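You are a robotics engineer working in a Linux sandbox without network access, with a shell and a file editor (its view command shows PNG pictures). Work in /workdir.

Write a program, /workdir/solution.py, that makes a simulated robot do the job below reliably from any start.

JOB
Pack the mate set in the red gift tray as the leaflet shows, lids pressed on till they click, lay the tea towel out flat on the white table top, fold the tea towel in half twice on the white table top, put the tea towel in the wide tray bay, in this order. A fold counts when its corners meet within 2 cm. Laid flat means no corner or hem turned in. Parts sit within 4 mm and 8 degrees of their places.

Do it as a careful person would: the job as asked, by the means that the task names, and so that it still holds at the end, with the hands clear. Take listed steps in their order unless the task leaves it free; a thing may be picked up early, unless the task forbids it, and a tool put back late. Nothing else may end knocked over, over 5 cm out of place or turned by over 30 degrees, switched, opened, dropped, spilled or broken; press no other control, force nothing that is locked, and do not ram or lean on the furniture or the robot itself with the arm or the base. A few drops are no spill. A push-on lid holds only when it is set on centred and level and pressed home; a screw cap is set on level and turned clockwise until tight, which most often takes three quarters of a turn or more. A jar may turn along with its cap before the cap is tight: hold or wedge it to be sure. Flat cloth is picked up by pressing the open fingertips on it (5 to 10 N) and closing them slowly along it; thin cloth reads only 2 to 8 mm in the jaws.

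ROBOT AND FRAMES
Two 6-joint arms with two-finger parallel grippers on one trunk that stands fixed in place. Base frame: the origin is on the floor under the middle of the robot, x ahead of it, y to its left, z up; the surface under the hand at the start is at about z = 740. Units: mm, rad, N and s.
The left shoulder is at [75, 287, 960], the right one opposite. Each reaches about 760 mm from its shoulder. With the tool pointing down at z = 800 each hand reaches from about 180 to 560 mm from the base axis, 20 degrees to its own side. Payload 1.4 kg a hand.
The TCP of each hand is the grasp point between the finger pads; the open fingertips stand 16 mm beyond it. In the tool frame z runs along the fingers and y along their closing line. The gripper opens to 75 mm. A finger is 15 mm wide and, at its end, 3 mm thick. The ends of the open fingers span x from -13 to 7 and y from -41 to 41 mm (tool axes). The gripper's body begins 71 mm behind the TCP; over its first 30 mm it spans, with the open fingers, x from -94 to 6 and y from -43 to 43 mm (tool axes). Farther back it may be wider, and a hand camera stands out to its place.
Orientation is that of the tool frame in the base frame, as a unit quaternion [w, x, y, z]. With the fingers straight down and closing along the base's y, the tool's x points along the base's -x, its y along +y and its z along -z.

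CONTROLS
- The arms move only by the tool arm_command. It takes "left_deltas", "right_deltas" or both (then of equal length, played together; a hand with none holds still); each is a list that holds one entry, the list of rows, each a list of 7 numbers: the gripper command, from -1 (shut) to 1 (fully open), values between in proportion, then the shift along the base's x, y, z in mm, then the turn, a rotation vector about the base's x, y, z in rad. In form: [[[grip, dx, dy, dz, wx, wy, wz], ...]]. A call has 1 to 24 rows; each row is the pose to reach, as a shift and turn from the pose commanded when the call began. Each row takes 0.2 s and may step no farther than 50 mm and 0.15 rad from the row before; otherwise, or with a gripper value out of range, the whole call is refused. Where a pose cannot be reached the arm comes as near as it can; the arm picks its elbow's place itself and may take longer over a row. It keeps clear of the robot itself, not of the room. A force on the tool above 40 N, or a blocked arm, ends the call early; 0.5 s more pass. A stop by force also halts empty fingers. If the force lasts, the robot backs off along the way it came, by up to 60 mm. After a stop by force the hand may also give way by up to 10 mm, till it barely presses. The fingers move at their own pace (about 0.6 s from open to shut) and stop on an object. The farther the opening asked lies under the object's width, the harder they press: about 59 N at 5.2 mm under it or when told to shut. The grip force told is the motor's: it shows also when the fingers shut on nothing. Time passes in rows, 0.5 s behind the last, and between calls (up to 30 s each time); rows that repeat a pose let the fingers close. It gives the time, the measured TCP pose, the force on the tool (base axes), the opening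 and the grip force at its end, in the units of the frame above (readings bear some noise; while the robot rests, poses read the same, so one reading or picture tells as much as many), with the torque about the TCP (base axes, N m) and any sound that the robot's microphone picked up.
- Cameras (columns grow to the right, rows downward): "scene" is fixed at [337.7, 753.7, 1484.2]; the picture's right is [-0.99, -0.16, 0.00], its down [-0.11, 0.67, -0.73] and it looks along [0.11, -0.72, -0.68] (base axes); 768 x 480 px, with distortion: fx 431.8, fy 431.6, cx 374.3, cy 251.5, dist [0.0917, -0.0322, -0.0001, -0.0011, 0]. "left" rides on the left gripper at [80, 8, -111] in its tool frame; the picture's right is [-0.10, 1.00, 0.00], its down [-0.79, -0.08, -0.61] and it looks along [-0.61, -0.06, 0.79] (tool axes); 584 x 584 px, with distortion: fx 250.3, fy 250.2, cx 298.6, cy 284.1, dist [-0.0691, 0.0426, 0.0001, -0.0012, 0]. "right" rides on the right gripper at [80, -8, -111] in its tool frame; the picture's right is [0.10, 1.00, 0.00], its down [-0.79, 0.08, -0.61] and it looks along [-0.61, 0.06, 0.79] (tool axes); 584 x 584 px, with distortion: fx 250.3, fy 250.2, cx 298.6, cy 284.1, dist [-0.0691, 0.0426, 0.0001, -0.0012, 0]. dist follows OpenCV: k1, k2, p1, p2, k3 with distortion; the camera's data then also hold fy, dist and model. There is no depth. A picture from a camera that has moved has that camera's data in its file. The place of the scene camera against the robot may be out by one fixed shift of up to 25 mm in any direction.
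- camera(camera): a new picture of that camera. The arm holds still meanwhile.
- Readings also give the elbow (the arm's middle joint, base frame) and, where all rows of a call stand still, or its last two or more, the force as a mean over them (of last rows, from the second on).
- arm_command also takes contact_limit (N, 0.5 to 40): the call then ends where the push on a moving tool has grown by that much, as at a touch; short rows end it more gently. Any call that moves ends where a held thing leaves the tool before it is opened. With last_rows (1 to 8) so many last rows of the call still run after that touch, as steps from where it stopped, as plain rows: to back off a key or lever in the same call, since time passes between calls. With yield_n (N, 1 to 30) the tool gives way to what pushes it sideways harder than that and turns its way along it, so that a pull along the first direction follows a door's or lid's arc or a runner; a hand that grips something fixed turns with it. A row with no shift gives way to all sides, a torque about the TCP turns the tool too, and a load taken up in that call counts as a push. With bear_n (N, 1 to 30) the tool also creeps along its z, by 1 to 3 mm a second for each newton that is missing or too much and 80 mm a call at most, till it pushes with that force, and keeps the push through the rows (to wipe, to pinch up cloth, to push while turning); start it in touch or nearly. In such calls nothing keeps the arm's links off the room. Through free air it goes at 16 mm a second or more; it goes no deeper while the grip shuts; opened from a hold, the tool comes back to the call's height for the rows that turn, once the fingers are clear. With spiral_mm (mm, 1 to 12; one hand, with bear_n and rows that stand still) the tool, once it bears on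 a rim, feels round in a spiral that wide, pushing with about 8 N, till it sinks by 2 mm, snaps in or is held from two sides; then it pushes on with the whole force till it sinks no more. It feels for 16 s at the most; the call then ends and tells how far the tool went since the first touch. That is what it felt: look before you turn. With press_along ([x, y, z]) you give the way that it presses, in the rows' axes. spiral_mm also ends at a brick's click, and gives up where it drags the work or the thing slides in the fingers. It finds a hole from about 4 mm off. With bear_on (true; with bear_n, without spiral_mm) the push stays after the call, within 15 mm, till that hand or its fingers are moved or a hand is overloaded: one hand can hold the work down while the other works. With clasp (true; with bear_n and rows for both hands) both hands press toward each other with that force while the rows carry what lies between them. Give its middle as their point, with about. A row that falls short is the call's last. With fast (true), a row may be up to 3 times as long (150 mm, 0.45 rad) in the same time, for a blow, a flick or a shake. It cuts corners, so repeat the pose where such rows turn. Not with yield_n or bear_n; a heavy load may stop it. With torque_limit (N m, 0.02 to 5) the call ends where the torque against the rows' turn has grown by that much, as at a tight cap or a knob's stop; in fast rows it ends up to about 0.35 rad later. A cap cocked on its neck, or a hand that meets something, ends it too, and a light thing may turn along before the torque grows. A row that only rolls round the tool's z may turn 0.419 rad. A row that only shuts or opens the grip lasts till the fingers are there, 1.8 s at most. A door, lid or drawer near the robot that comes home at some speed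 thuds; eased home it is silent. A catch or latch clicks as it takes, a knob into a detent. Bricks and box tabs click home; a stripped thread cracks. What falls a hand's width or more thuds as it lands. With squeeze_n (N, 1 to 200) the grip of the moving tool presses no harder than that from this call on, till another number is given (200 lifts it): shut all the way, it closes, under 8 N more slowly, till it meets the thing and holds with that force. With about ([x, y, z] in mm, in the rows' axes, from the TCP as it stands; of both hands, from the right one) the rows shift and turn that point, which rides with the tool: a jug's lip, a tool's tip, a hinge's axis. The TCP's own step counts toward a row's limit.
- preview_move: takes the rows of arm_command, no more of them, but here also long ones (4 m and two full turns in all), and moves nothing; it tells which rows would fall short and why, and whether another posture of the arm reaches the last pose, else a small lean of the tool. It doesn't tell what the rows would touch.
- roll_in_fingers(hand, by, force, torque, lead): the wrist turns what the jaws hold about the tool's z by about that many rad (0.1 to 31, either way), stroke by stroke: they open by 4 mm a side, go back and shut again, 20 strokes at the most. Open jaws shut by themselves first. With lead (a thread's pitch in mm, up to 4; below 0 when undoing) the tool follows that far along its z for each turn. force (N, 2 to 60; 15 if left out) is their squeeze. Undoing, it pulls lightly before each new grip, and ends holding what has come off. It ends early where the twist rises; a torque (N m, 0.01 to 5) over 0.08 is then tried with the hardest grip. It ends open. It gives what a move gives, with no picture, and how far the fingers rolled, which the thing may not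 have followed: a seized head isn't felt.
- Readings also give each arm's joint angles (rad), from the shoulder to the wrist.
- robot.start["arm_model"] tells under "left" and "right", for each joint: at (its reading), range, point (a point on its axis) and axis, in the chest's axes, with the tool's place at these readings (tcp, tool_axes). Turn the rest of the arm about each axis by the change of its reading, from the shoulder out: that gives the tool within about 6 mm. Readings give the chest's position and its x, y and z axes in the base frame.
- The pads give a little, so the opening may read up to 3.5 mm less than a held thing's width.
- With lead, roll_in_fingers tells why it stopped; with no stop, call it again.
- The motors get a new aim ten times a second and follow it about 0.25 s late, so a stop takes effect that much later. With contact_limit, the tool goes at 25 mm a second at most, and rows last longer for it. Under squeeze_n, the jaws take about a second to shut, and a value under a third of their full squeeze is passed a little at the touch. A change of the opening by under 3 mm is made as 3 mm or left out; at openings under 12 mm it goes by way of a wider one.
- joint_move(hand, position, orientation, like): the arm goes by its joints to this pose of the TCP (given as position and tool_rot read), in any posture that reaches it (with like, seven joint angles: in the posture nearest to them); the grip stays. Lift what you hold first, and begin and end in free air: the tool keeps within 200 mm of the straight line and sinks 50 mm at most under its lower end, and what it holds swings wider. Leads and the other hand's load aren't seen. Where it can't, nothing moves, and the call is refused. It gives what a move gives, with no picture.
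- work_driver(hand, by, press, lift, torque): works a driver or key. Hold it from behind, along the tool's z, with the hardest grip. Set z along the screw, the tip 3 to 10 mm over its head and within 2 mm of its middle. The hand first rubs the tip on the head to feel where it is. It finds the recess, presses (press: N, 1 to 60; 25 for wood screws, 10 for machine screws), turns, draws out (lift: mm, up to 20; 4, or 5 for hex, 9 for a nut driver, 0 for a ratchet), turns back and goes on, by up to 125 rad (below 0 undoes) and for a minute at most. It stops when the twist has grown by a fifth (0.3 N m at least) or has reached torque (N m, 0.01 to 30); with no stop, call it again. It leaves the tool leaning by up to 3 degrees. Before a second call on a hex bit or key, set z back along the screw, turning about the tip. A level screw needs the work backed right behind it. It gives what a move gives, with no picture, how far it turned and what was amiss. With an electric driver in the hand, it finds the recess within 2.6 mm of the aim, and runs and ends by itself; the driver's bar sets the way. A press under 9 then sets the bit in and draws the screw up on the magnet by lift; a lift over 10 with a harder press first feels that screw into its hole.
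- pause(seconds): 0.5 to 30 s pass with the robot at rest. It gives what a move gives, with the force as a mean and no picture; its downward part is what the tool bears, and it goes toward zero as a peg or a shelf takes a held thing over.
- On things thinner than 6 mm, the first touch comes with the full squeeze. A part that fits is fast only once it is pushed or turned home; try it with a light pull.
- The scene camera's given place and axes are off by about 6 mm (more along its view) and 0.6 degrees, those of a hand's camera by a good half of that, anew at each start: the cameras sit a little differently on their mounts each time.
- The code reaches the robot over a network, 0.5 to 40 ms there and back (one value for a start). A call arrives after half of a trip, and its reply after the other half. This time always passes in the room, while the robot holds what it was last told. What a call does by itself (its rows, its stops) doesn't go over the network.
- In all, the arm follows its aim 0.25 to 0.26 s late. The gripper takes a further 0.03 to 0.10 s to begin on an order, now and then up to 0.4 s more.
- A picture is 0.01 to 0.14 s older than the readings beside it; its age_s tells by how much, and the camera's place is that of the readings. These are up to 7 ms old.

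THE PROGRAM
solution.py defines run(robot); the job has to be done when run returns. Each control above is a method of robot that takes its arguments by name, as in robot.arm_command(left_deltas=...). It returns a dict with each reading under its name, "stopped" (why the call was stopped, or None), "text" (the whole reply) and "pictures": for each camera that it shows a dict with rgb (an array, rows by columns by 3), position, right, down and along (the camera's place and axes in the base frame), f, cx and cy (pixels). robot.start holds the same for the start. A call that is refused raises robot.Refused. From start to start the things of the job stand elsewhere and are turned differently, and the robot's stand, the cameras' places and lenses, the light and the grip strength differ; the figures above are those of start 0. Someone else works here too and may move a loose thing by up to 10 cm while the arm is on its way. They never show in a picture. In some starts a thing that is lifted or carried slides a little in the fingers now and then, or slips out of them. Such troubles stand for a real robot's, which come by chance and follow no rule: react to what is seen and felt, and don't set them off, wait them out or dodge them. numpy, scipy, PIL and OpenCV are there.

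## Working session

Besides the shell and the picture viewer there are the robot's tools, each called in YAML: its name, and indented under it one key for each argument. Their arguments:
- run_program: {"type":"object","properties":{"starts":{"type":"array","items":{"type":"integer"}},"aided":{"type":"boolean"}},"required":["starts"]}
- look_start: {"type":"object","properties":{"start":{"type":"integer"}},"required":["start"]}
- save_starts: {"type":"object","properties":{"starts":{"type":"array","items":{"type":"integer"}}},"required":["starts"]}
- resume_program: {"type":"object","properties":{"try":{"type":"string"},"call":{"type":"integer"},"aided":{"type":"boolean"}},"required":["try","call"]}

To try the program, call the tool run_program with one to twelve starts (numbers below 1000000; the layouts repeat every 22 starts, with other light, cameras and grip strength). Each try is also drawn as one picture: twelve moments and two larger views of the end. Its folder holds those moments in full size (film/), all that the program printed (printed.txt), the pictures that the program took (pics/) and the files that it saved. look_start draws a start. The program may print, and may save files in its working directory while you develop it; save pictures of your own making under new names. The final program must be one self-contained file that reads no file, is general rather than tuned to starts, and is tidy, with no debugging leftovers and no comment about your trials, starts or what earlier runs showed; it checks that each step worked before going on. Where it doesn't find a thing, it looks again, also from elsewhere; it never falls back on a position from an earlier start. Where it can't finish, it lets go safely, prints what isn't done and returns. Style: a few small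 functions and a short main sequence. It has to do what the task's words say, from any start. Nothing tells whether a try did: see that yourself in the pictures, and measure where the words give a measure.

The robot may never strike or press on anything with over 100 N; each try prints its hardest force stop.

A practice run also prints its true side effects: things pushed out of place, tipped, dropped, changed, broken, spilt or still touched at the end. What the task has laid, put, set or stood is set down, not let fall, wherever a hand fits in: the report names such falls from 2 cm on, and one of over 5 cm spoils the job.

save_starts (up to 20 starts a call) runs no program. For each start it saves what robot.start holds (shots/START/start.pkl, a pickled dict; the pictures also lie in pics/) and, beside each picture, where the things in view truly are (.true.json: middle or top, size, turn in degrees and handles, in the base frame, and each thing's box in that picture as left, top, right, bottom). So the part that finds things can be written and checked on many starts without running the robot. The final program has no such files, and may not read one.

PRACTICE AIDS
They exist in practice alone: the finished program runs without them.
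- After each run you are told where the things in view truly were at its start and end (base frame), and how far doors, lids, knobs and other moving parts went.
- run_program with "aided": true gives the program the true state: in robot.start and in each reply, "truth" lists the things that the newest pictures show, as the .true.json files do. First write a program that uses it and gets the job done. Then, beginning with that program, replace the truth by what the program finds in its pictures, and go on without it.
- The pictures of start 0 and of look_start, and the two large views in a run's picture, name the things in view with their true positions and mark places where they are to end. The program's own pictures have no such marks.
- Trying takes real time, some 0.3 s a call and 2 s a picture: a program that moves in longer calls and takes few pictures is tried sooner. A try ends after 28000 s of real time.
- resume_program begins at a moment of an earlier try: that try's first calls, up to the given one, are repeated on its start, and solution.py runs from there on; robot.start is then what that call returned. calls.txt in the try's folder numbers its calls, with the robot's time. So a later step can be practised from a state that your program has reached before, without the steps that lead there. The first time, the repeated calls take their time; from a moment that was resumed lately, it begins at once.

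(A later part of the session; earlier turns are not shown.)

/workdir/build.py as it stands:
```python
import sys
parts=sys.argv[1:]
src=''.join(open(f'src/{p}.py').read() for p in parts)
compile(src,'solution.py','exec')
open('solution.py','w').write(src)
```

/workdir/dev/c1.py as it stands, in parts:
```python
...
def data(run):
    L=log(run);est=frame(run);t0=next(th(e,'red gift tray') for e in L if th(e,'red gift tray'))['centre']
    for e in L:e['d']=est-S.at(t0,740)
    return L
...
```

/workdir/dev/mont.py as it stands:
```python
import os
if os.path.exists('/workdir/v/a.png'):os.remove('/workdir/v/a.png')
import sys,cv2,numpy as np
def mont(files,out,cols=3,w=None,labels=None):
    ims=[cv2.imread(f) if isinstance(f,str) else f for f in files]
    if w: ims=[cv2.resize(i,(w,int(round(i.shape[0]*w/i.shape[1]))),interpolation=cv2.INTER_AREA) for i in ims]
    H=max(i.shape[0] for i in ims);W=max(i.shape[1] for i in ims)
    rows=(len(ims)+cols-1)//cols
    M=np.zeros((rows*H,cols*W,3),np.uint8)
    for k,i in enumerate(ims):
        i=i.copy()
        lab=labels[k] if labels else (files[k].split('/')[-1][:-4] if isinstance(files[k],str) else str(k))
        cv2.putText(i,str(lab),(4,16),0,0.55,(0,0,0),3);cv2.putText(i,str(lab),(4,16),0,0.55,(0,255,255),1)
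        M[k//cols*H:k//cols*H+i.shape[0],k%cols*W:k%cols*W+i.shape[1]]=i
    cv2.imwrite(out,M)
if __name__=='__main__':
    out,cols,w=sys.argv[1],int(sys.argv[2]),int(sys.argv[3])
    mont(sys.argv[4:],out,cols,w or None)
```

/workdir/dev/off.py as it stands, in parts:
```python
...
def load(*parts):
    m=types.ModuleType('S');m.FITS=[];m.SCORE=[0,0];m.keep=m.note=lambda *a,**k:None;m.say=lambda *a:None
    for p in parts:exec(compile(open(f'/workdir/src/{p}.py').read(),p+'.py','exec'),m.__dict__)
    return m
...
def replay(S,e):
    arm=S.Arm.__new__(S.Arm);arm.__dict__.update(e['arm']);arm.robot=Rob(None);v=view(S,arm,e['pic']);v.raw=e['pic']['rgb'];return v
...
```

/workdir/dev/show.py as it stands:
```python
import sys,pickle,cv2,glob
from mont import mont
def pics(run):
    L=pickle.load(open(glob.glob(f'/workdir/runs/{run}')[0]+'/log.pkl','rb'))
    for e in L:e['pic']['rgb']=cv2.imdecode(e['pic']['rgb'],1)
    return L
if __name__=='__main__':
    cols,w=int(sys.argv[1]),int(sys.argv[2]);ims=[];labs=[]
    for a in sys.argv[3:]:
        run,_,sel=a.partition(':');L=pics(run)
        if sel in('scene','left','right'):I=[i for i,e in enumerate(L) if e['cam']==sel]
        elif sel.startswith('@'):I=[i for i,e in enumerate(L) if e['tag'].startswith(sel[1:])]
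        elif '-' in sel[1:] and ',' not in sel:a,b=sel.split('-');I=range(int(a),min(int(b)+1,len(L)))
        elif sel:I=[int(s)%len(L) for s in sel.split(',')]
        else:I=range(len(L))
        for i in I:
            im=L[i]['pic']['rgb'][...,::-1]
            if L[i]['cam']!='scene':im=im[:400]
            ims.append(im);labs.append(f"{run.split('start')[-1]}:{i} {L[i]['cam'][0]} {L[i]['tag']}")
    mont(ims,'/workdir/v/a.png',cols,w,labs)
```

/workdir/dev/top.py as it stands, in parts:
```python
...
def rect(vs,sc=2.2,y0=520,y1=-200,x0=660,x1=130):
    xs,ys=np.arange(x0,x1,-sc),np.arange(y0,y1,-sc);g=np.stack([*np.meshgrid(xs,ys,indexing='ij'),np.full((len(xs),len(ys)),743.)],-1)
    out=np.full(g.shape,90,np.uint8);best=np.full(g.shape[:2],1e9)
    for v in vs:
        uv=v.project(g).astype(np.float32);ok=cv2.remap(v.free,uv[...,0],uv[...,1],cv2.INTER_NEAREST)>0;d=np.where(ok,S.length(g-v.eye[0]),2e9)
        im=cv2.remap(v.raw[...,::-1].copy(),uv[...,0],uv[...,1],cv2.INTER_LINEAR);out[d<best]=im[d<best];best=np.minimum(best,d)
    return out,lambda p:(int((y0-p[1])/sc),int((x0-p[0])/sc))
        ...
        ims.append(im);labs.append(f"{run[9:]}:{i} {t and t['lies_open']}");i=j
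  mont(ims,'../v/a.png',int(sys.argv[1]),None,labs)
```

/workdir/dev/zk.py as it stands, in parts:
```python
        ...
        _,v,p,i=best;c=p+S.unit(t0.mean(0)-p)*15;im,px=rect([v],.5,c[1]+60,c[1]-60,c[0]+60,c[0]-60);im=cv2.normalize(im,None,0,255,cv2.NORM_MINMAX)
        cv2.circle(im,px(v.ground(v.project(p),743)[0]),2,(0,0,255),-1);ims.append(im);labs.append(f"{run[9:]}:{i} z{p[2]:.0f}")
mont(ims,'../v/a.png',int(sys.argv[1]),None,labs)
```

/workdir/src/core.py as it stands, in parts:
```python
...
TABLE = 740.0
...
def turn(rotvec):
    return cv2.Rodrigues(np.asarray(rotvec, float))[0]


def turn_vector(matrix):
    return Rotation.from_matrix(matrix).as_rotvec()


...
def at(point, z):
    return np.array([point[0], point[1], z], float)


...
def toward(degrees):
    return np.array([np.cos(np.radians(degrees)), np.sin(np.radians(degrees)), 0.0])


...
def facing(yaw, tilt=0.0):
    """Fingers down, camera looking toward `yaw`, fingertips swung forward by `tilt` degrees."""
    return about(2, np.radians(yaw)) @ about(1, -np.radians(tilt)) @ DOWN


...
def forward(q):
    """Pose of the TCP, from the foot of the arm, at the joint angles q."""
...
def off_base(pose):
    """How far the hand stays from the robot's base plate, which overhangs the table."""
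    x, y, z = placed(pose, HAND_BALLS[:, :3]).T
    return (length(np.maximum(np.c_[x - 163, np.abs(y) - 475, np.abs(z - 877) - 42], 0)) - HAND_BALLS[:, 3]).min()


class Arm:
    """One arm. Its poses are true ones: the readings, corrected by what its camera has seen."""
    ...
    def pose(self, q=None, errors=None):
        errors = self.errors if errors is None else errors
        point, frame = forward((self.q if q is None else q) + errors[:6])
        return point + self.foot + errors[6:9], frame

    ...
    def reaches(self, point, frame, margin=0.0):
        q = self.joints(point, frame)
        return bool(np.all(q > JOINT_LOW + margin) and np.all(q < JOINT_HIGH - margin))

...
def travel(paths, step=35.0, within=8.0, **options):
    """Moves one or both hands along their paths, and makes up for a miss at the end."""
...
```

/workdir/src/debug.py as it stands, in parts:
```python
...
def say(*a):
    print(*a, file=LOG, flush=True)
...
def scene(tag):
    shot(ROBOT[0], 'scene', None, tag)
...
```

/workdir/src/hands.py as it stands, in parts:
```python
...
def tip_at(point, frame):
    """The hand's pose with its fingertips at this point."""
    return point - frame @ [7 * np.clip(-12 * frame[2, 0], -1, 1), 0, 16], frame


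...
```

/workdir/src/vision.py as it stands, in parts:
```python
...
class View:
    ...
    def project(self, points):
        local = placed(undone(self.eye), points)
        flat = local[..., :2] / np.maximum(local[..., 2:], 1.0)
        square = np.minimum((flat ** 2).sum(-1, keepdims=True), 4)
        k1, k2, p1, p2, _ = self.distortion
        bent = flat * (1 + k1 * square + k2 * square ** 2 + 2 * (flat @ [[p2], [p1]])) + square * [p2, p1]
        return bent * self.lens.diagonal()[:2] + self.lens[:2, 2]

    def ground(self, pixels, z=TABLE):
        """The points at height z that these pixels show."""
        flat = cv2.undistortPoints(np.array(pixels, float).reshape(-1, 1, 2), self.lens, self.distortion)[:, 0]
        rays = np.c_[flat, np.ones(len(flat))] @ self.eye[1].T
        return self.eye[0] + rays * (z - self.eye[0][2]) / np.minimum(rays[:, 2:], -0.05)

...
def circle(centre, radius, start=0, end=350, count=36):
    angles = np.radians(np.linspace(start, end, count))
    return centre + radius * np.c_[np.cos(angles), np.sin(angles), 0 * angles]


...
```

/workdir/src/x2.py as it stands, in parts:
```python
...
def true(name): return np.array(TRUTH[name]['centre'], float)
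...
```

```bash
cd /workdir/dev; for s in 4 6 11; do grep -E "^(RESULT|MID|variant)|scene (fold|bay|flat)|fold1 overview" ../runs/020_start$s/log.txt | uniq -f2 | sed -E 's/array\(//g; s/\)//g; s/ +/ /g; s/\[ /[/g; s/\], \[/|/g; s/, /,/g; s/\.0//g' | cut -c1-170; done; python3 - <<'E'
from show import *
ims=[];labs=[]
for s in (4,6,11):
    L=pics(f'020_start{s}');k=next(i for i,e in enumerate(L) if 'fold1 over' in e['tag'])
    for i,e in enumerate(L):
        if i>k and (e['tag'] in('T fold aim','T pinched','T fold2 laid','T packet','T bay') or e['tag']=='T scooped' and L[i-1]['tag']=='T scooped'):
            ims.append(e['pic']['rgb'][:400,:,::-1]);labs.append(f"{s}:{i} {e['tag']}")
mont(ims,'/workdir/v/a.png',6,320,labs)
E
```

```text
variant {'lays': 4,'open': 'C'}
PIC 40 scene flat [[584,430,741|565,-39,744|213,-25,741|233,440,744]] 0.99 750
MID [[390.5,-6.9,742. |400.3,423.2,742. ]]
PIC 45 left T fold1 overview [[460,436,752|454,-32,748|451,-34,743|439,429,752]] 0.5 757
RESULT fold1 [21. 7. 0.] [3. 2. 5.] [6. 468. 4.] [-12. 463. 9.] 757
MID2 72 16 35 [374.6 213. 746. ] 10.6 [[1,-26|3,31|3,26|1,-25]]
PIC 51 scene fold2 hang [[393,304,767|357,240,745|399,132,754|341,276,752]] 0.14 994
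RESULT hang [[20,66,12|-16,2,-10|26,-106,0|-32,38,-2]]
RESULT laid [[24,22,-6|-33,5,10|50,-77,-8|-41,51,3]]
RESULT fold2 [66. -29. -9.] [-83. 84. 17.] [58. 15. -15.] [-91. 128. 11.] 800
MID3 3.1 6.9
RESULT pinched [[28,17,-5|-32,7,10|46,-80,-7|-42,56,3]]
PIC 60 scene bay hang [[195,-213,771|223,-277,770|238,-201,747|196,-221,746]] 0.11 1006
RESULT bayhang [[-18,15,12|10,-49,12|25,27,-12|-17,7,-12]]
RESULT bay [[-4,33,-2|12,-50,9|20,15,-3|-28,2,-3]] 803 [-80.1 -15. 4.2]
variant {'lays': 4,'open': 'B'}
PIC 38 scene flat [[538,407,742|530,-48,752|187,-56,748|208,392,741]] 0.98 757
MID [[371.8,-31. ,742. |392.6,373.7,742. ]]
PIC 43 left T fold1 overview [[415,415,741|439,-44,754|443,-67,741|418,382,750]] 0.5 766
RESULT fold1 [-3. 33. -9.] [-4. 23. 13.] [-24. 459. -13.] [-25. 449. 9.] 766
MID2 52 28 35 [356.5 190.1 746. ] 1.8 [[4,-19|2,19|-1,10|5,-4]]
PIC 49 scene fold2 hang [[408,272,757|389,199,750|378,58,767|350,269,760]] 0.15 978
RESULT hang [[27,72,-2|8,0,-8|-3,-142,8|-31,70,2]]
RESULT laid [[-4,48,6|40,-35,-4|4,-102,-10|-40,90,8]]
RESULT fold2 [35. -41. -3.] [35. 68. 7.] [-44. 84. 8.] [-44. 193. 18.] 781
MID3 1.8 58.4
RESULT pinched [[-4,48,6|40,-35,-4|4,-103,-10|-40,89,9]]
PIC 58 scene bay hang [[165,-174,775|215,-207,753|298,-188,746|182,-251,746]] 0.11 985
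RESULT bayhang [[-50,31,20|0,-2,-2|83,17,-9|-33,-46,-9]]
RESULT bay [[-18,21,12|10,10,7|63,18,-9|-54,-50,-9]] 788 [-73.3 47.8 10.2]
variant {'lays': 4,'open': 'C'}
PIC 26 scene flat [[579,454,741|586,-17,743|235,-29,746|227,437,741]] 0.99 750
MID [[403.7,7.7,742. |392.2,439.6,742. ]]
PIC 31 left T fold1 overview [[453,454,743|458,-20,741|454,-23,741|442,453,741]] 0.51 757
RESULT fold1 [11. 1. 2.] [4. 3. 0.] [-5. 474. 2.] [-12. 476. 0.] 757
MID2 72 28 35 [361.3 227.7 746. ] 3.2 [[-5,-30|-7,38|-6,36|-5,-23]]
PIC 37 scene fold2 hang [[439,308,768|360,281,746|388,291,741|409,284,746]] 07 986
RESULT hang [[40,17,18|-39,-10,-4|-11,0,-9|10,-7,-4]]
RESULT laid [[52,0,-1|-44,-21,-1|-10,9,-1|2,12,3]]
RESULT fold2 [49. -12. -4.] [-35. -30. 0.] [96. 21. 0.] [12. 3. 4.] 779
MID3 45 0.1
RESULT pinched [[52,0,-1|-44,-21,-1|-10,9,-1|2,12,3]]
PIC 46 scene bay hang [[200,-160,765|191,-241,753|193,-207,746|194,-193,749]] 07 1002
RESULT bayhang [[6,40,12|-4,-41,0|-2,-7,-7|0,7,-4]]
RESULT bay [[6,53,0|8,-47,0|-6,-12,0|-8,5,0]] 795 [-94.1 2.8 1. ]
```

View /workdir/v/a.png

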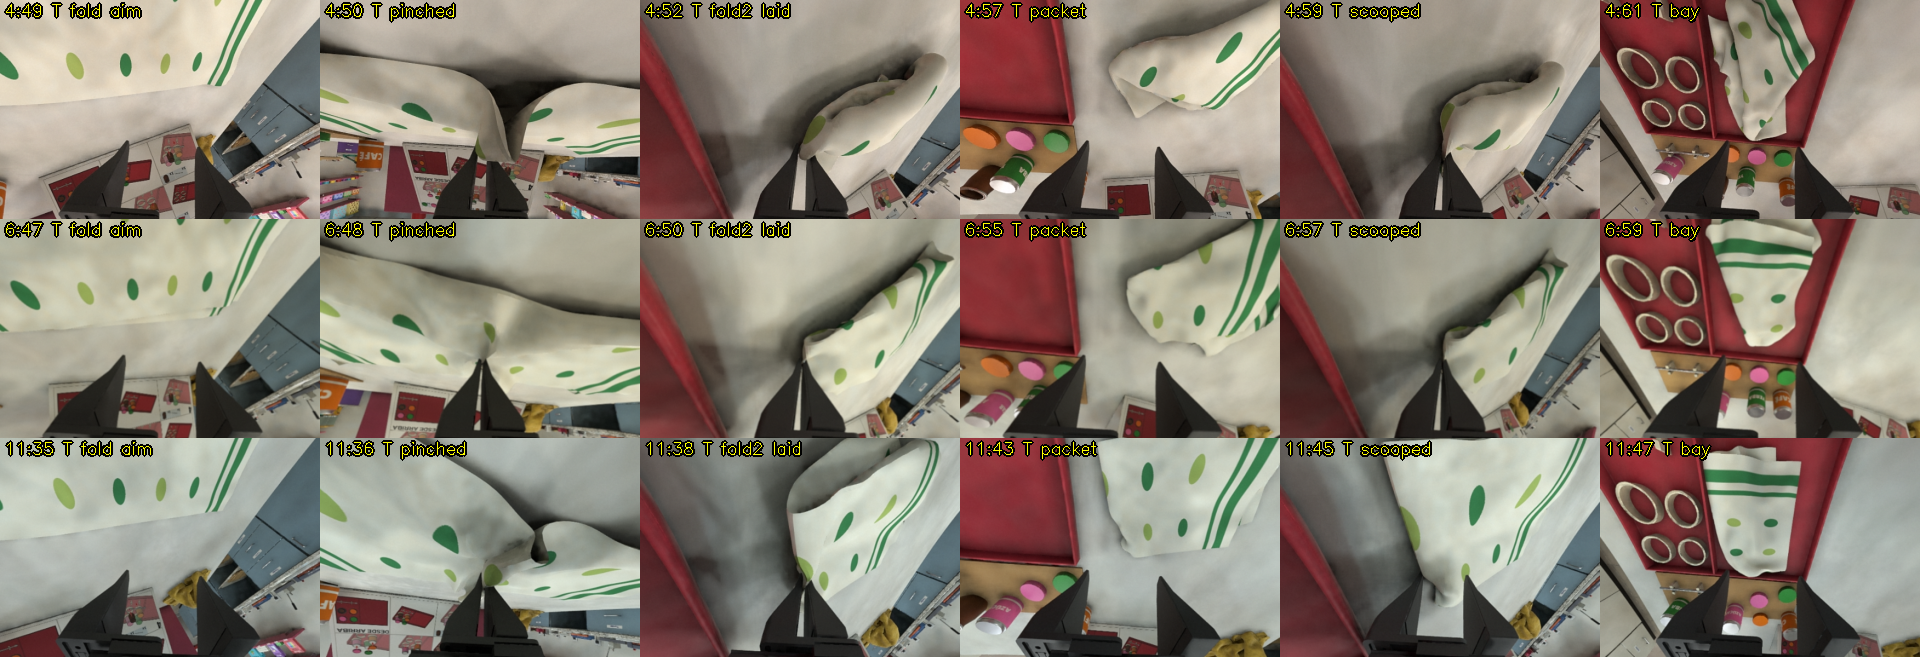

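```bash
cd /workdir/dev; python3 zk.py 8 020_start0:3 020_start3:3 020_start6:3 020_start7:3 020_start4:3 020_start1:3 020_start11:3 020_start3:2 2>&1 | tail -3
```

```text
(no output)
```

View /workdir/v/a.png

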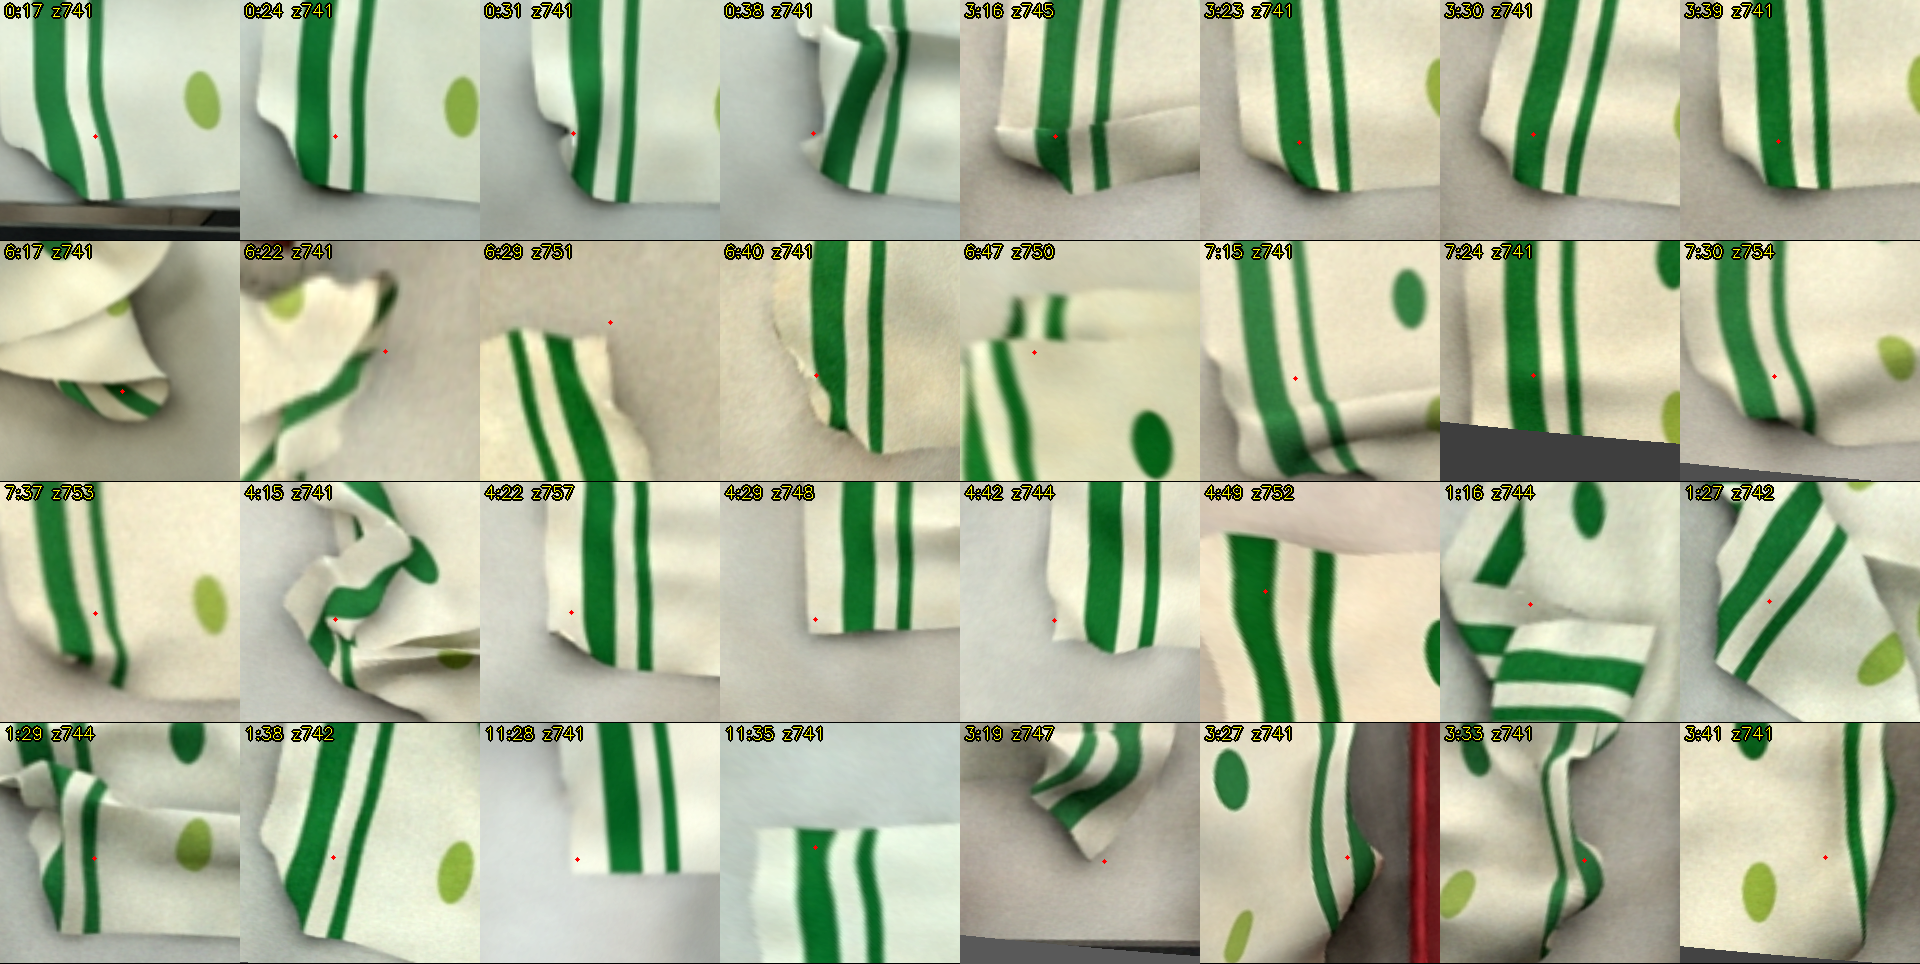

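```bash
cd /workdir/dev; grep -hE "scene (fold1 hang|flat)" ../runs/018_start{2,4,8}/log.txt ../runs/020_start{4,6,11}/log.txt ../runs/017_start*/log.txt | cut -c1-130; python3 - <<'E'
from show import *
import numpy as np
ims=[];labs=[]
for r in ('018_start4','018_start8'):
    L=pics(r)
    for i,e in enumerate(L):
        if e['tag']=='fold1 hang':
            p=e['pic'];t=[t for t in e['truth'] if t['name']=='tea towel'][0]
            c=np.array(t['own_corners'][3])-p['position'];u=p['cx']+p['f']*(c@p['right'])/(c@p['along']);v=p['cy']+p['f']*(c@p['down'])/(c@p['along'])
            im=p['rgb'][max(int(v)-40,0):int(v)+30,int(u)-50:int(u)+50,::-1];ims.append(cv2.resize(im,None,fx=6,fy=6,interpolation=cv2.INTER_CUBIC));labs.append(r)
mont(ims,'/workdir/v/a.png',2,None,labs)
E
cd ..; python3 - <<'E'
import json,glob
for s in range(22):
    for f in glob.glob(f'shots/{s}/pics/*scene.true.json'):
        d=json.load(open(f)); d=d if isinstance(d,list) else d.get('things',d)
        t=[t for t in d if t['name']=='tea towel']
        if s==0: print(t)
E
```

```text
PIC 40 scene flat [[586, 388, 743], [577, -84, 741], [221, -67, 743], [245, 400, 743]] 0.99 755.0
PIC 45 scene fold1 hang [[484, 408, 783], [523, -63, 777], [514, -66, 779], [482, 397, 778]] 0.13 951.0
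PIC 40 scene flat [[576, 445, 741], [567, -26, 741], [222, -28, 741], [259, 442, 741]] 0.96 758.0
PIC 45 scene fold1 hang [[527, 460, 837], [502, -5, 786], [517, -34, 785], [497, 430, 743]] 0.16 957.0
PIC 40 scene flat [[579, 345, 741], [587, -119, 755], [248, -139, 741], [256, 311, 741]] 0.98 755.0
PIC 45 scene fold1 hang [[497, 355, 820], [516, -107, 784], [498, -127, 776], [483, 313, 787]] 0.14 949.0
PIC 40 scene flat [[584, 430, 741], [565, -39, 744], [213, -25, 741], [233, 440, 744]] 0.99 750.0
PIC 38 scene flat [[538, 407, 742], [530, -48, 752], [187, -56, 748], [208, 392, 741]] 0.98 757.0
PIC 26 scene flat [[579, 454, 741], [586, -17, 743], [235, -29, 746], [227, 437, 741]] 0.99 750.0
PIC 41 scene flat [[579, -76, 741], [614, 390, 741], [265, 430, 741], [227, -34, 747]] 0.98 758.0
PIC 46 scene fold1 hang [[493, -61, 789], [484, 408, 781], [487, 416, 776], [478, -21, 772]] 0.15 951.0
PIC 41 scene flat [[565, -124, 741], [544, 313, 741], [217, 343, 741], [221, -120, 752]] 0.98 753.0
PIC 46 scene fold1 hang [[468, -125, 774], [498, 323, 803], [507, 354, 800], [461, -103, 786]] 0.16 949.0
[{'name': 'tea towel', 'centre': [382.0, 142.0, 766.0], 'corners': [[271.0, 172.0, 760.0], [258.0, 53.0, 750.0], [499.0, 138.0, 757.0], [512.0, 183.0, 741.0]], 'top_z': 822.0, 'own_corners': [[357.0, 121.0, 741.0], [512.0, 183.0, 741.0], [450.0, 93.0, 749.0], [258.0, 61.0, 741.0]], 'lies_open': 0.17, 'box': [339, 278, 466, 340]}]
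```

View /workdir/v/a.png

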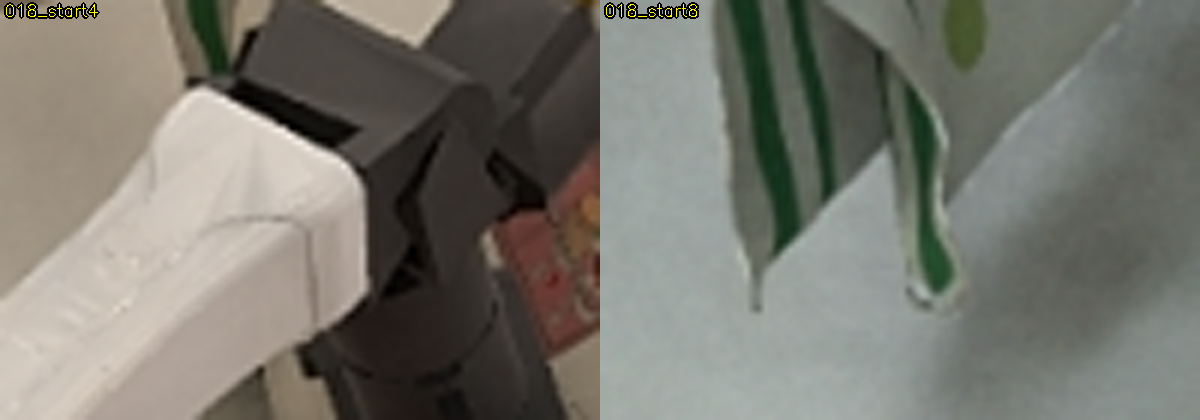

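```bash
cd /workdir/dev; cat > zz.py <<'E'
"""zz.py cols size run:pic:corner ... : raw zoom round a true corner"""
from top import *
ims=[];labs=[];C={};w=int(sys.argv[2])
for a in sys.argv[3:]:
    run,i,k=a.split(':')
    if run not in C:C[run]=data(run)
    e=C[run][int(i)];v=replay(S,e);p=np.array(th(e,'tea towel')['own_corners'])[int(k)]+e['d']*[1,1,0]
    im,px=rect([v],w/120,p[1]+w,p[1]-w,p[0]+w,p[0]-w);im=cv2.normalize(im,None,0,255,cv2.NORM_MINMAX);cv2.circle(im,px(v.ground(v.project(p),743)[0]),2,(0,0,255),-1)
    ims.append(im);labs.append(f"{run[9:]}:{i} z{p[2]:.0f}")
mont(ims,'../v/a.png',int(sys.argv[1]),None,labs)
E
python3 zz.py 7 60 020_start0:{11,13,14}:3 020_start3:{11,13,14}:3 020_start10:{13,14}:3 020_start6:{17,18}:3 020_start7:{11,13}:3 020_start1:13:3 020_start4:13:3 020_start11:13:3 020_start8:17:3 020_start8:20:3 018_start8:13:3 018_start4:13:3 018_start2:13:3 020_start12:17:3 2>&1 | tail -3
```

```text
(no output)
```

View /workdir/v/a.png

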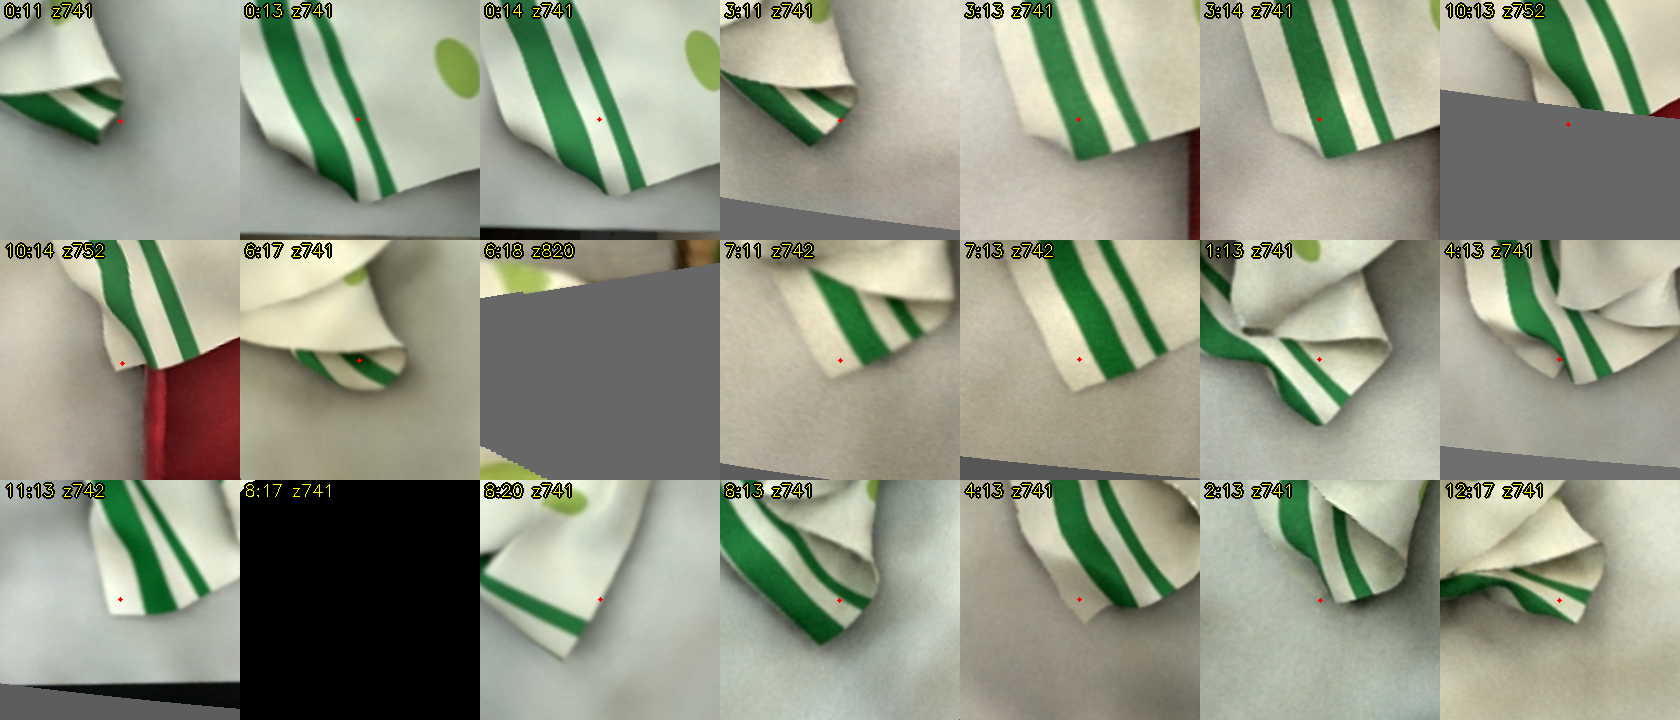

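```bash
cd /workdir; cat > src/x12.py <<'E'

def config(C, th, s, a, b, z, la=0, lb=0):
    u = toward(th)
    return [tip_at(at(C, TABLE + z) - u * s / 2, turn(u * np.radians(la)) @ facing(th, a)), tip_at(at(C, TABLE + z) + u * s / 2, turn(u * np.radians(lb)) @ facing(th, -b))]
def main(robot):
    L, R = Arm(robot, 'left'), Arm(robot, 'right')
    def row(arm, pose):
        o = forward(arm.q + arm.lag); return [[[1.0, *map(float, pose[0] - arm.foot - o[0]), *map(float, turn_vector(pose[1] @ o[1].T))]]]
    p = config([380, 170], 20, 130, 15, 15, 110)
    travel({R: [(p[0][0] + [20, -150, 0], p[0][1])], L: [(p[1][0] + [0, 150, 0], p[1][1])]})
    for C, th, s, (a, b) in product(([375, 180], [375, 80]), (0, 12, 24, 36), (130, 110), ((10, 10), (20, 10), (20, 20), (25, 25), (30, 30))):
        p = config(C, th, s, a, b, 5)
        r = robot.preview_move(right_deltas=row(R, p[0]), left_deltas=row(L, p[1]))
        say(C, th, s, a, b, int(R.reaches(*p[0])), int(L.reaches(*p[1])), round(off_base(p[0])), r['text'][:230].replace('\n', ' '))
E
python3 build.py core vision tray towel hands fold debug exp x12
```

```text
(no output)
```

run_program:
  starts: [0]
  aided: true

```text
start 0: the program ran to its end; ended at 4 s after 81 calls; force stops 0; side effects: none; picture: runs/021_start0/film.png
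truly, at the start (base frame, mm): green yerba tin middle [650.0, -295.0, 789.0], turned -90.0 degrees; pink sugar tin middle [650.0, -375.0, 789.0], turned -90.0 degrees; orange coffee tin middle [650.0, -215.0, 789.0], turned -90.0 degrees; wooden mate cup middle [675.0, -500.0, 785.0], turned 43.0 degrees; steel drinking straw middle [567.0, -509.0, 770.0], turned -90.0 degrees; green tin lid middle [568.0, -215.0, 754.0], turned -90.0 degrees; pink tin lid middle [568.0, -295.0, 754.0], turned -90.0 degrees; orange tin lid middle [568.0, -375.0, 754.0], turned -90.0 degrees; tea towel middle [382.0, 142.0, 766.0], its own corners [[357.0, 121.0, 741.0], [512.0, 183.0, 741.0], [450.0, 93.0, 749.0], [258.0, 61.0, 741.0]], 17% lying open; white table top top [570.0, -90.0, 740.0], turned -90.0 degrees; wide tray bay top [360.0, -301.0, 745.0], turned -90.0 degrees; red gift tray middle [360.0, -390.0, 757.0], turned -90.0 degrees; mate set board middle [610.0, -390.0, 758.0], turned -90.0 degrees
truly, at the end (base frame, mm): green yerba tin middle [650.0, -295.0, 789.0], turned -90.0 degrees; pink sugar tin middle [650.0, -375.0, 789.0], turned -90.0 degrees; orange coffee tin middle [650.0, -215.0, 789.0], turned -90.0 degrees; wooden mate cup middle [675.0, -500.0, 785.0], turned 43.0 degrees; steel drinking straw middle [567.0, -509.0, 770.0], turned -90.0 degrees; green tin lid middle [568.0, -215.0, 754.0], turned -90.0 degrees; pink tin lid middle [568.0, -295.0, 754.0], turned -90.0 degrees; orange tin lid middle [568.0, -375.0, 754.0], turned -90.0 degrees; tea towel middle [382.0, 142.0, 766.0], its own corners [[357.0, 121.0, 741.0], [512.0, 183.0, 741.0], [450.0, 93.0, 749.0], [258.0, 61.0, 741.0]], 17% lying open; white table top top [570.0, -90.0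, 740.0], turned -90.0 degrees; wide tray bay top [360.0, -301.0, 745.0], turned -90.0 degrees; yellow t-shirt middle [833.0, 379.0, 772.0], its own corners (two of the hem, then the upper outer ends) [[754.0, 375.0, 741.0], [826.0, 383.0, 741.0], [882.0, 281.0, 741.0], [778.0, 456.0, 741.0]], the middle of its top edge [917.0, 357.0, 745.0], 21% lying open; red gift tray middle [360.0, -390.0, 757.0], turned -90.0 degrees
```

```bash
cd /workdir; head -8 runs/021_start0/log.txt | cut -c1-330; grep "^\[" runs/021_start0/log.txt | sed -E 's/^(.{0,34}[0-9]) [A-Za-z].*/\1/' | head -0; grep "^\[" runs/021_start0/log.txt | sed -E 's/^[^a-zA-Z]*//; s/[0-9.]+/N/g' | sort | uniq -c
```

```text
  t3.8 r3 r n16 [341.4  -1.3 867.3] e [-1.2 -0.2 -0.6] [-0.   0.4 -0. ] F [-0.7 -1.3  0.1] op 75.1  
  t3.8 r3 l n16 [438.6 341.3 867.3] e [-0.2 -0.6  1.1] [ 0.1 -0.1 -0.2] F [-7.5 -2.9 -0.2] op 75.1  
[375, 180] 0 130 10 10 0 1 23 right hand would fall short: row 1 (row 1: the arm can't take that pose from this posture; short by 12.0 mm and 0.017 rad; no clear posture reaches the last pose from here; it does with the tool turned by [0.262, 0.0, 0.052] rad a
[375, 180] 0 130 20 10 1 1 4 every row is in reach
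[375, 180] 0 130 20 20 1 1 4 left hand would fall short: row 1 (row 1: the arm would meet the other arm; short by 25.0 mm and 0.052 rad; another posture of the arm reaches the last pose) right hand would fall short: row 1 (row 1: the arm would meet the other 
[375, 180] 0 130 25 25 1 0 -5 left hand would fall short: row 1 (row 1: the arm would meet the other arm; short by 50.0 mm and 0.087 rad; no clear posture reaches the last pose from here; it does with the tool turned by [-0.244, 0.0, 0.105] rad about the base 
[375, 180] 0 130 30 30 1 0 -10 left hand would fall short: row 1 (row 1: joint 4 at its end (1 is at the shoulder); short by 96.0 mm and 0.227 rad; no clear posture reaches the last pose from here; it does with the tool turned by [0.157, -0.192, -0.087] rad abo
[375, 180] 0 110 10 10 0 1 33 right hand would fall short: row 1 (row 1: the arm would meet the other arm; short by 37.0 mm and 0.07 rad; no clear posture reaches the last pose from here; it does with the tool turned by [0.262, 0.0, 0.052] rad about the base a
     46 every row is in reach
      3 left hand would fall short: row N (row N: joint N at its end (N is at the shoulder); short by N mm and N rad; no clear posture reaches the last pose from here; it does with the tool turned by [-N, -N, N] rad abo
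      4 left hand would fall short: row N (row N: joint N at its end (N is at the shoulder); short by N mm and N rad; no clear posture reaches the last pose from here; it does with the tool turned by [-N, -N, N] rad abou
      1 left hand would fall short: row N (row N: joint N at its end (N is at the shoulder); short by N mm and N rad; no clear posture reaches the last pose from here; it does with the tool turned by [-N, N, N] rad about 
      2 left hand would fall short: row N (row N: joint N at its end (N is at the shoulder); short by N mm and N rad; no clear posture reaches the last pose from here; it does with the tool turned by [N, -N, -N] rad abo
      2 left hand would fall short: row N (row N: joint N at its end (N is at the shoulder); short by N mm and N rad; no clear posture reaches the last pose from here; it does with the tool turned by [N, -N, N] rad about t
      1 left hand would fall short: row N (row N: joint N at its end (N is at the shoulder); short by N mm and N rad; no clear posture reaches the last pose from here; it does with the tool turned by [N, -N, N] rad about the
      2 left hand would fall short: row N (row N: the arm would meet the other arm; short by N mm and N rad; another posture of the arm reaches the last pose)
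      4 left hand would fall short: row N (row N: the arm would meet the other arm; short by N mm and N rad; another posture of the arm reaches the last pose) right hand would fall short: row N (row N: the arm would meet the other 
      3 left hand would fall short: row N (row N: the arm would meet the other arm; short by N mm and N rad; no clear posture reaches the last pose from here; it does with the tool turned by [-N, N, N] rad about the base 
      1 right hand would fall short: row N (row N: the arm can't take that pose from this posture; short by N mm and N rad; no clear posture reaches the last pose from here; it does with the tool turned by [N, N, N] rad a
      9 right hand would fall short: row N (row N: the arm would meet the other arm; short by N mm and N rad; another posture of the arm reaches the last pose)
      1 right hand would fall short: row N (row N: the arm would meet the other arm; short by N mm and N rad; no clear posture reaches the last pose from here; it does with the tool turned by [N, N, N] rad about the bas
      1 right hand would fall short: row N (row N: the arm would meet the other arm; short by N mm and N rad; no clear posture reaches the last pose from here; it does with the tool turned by [N, N, N] rad about the base a
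```

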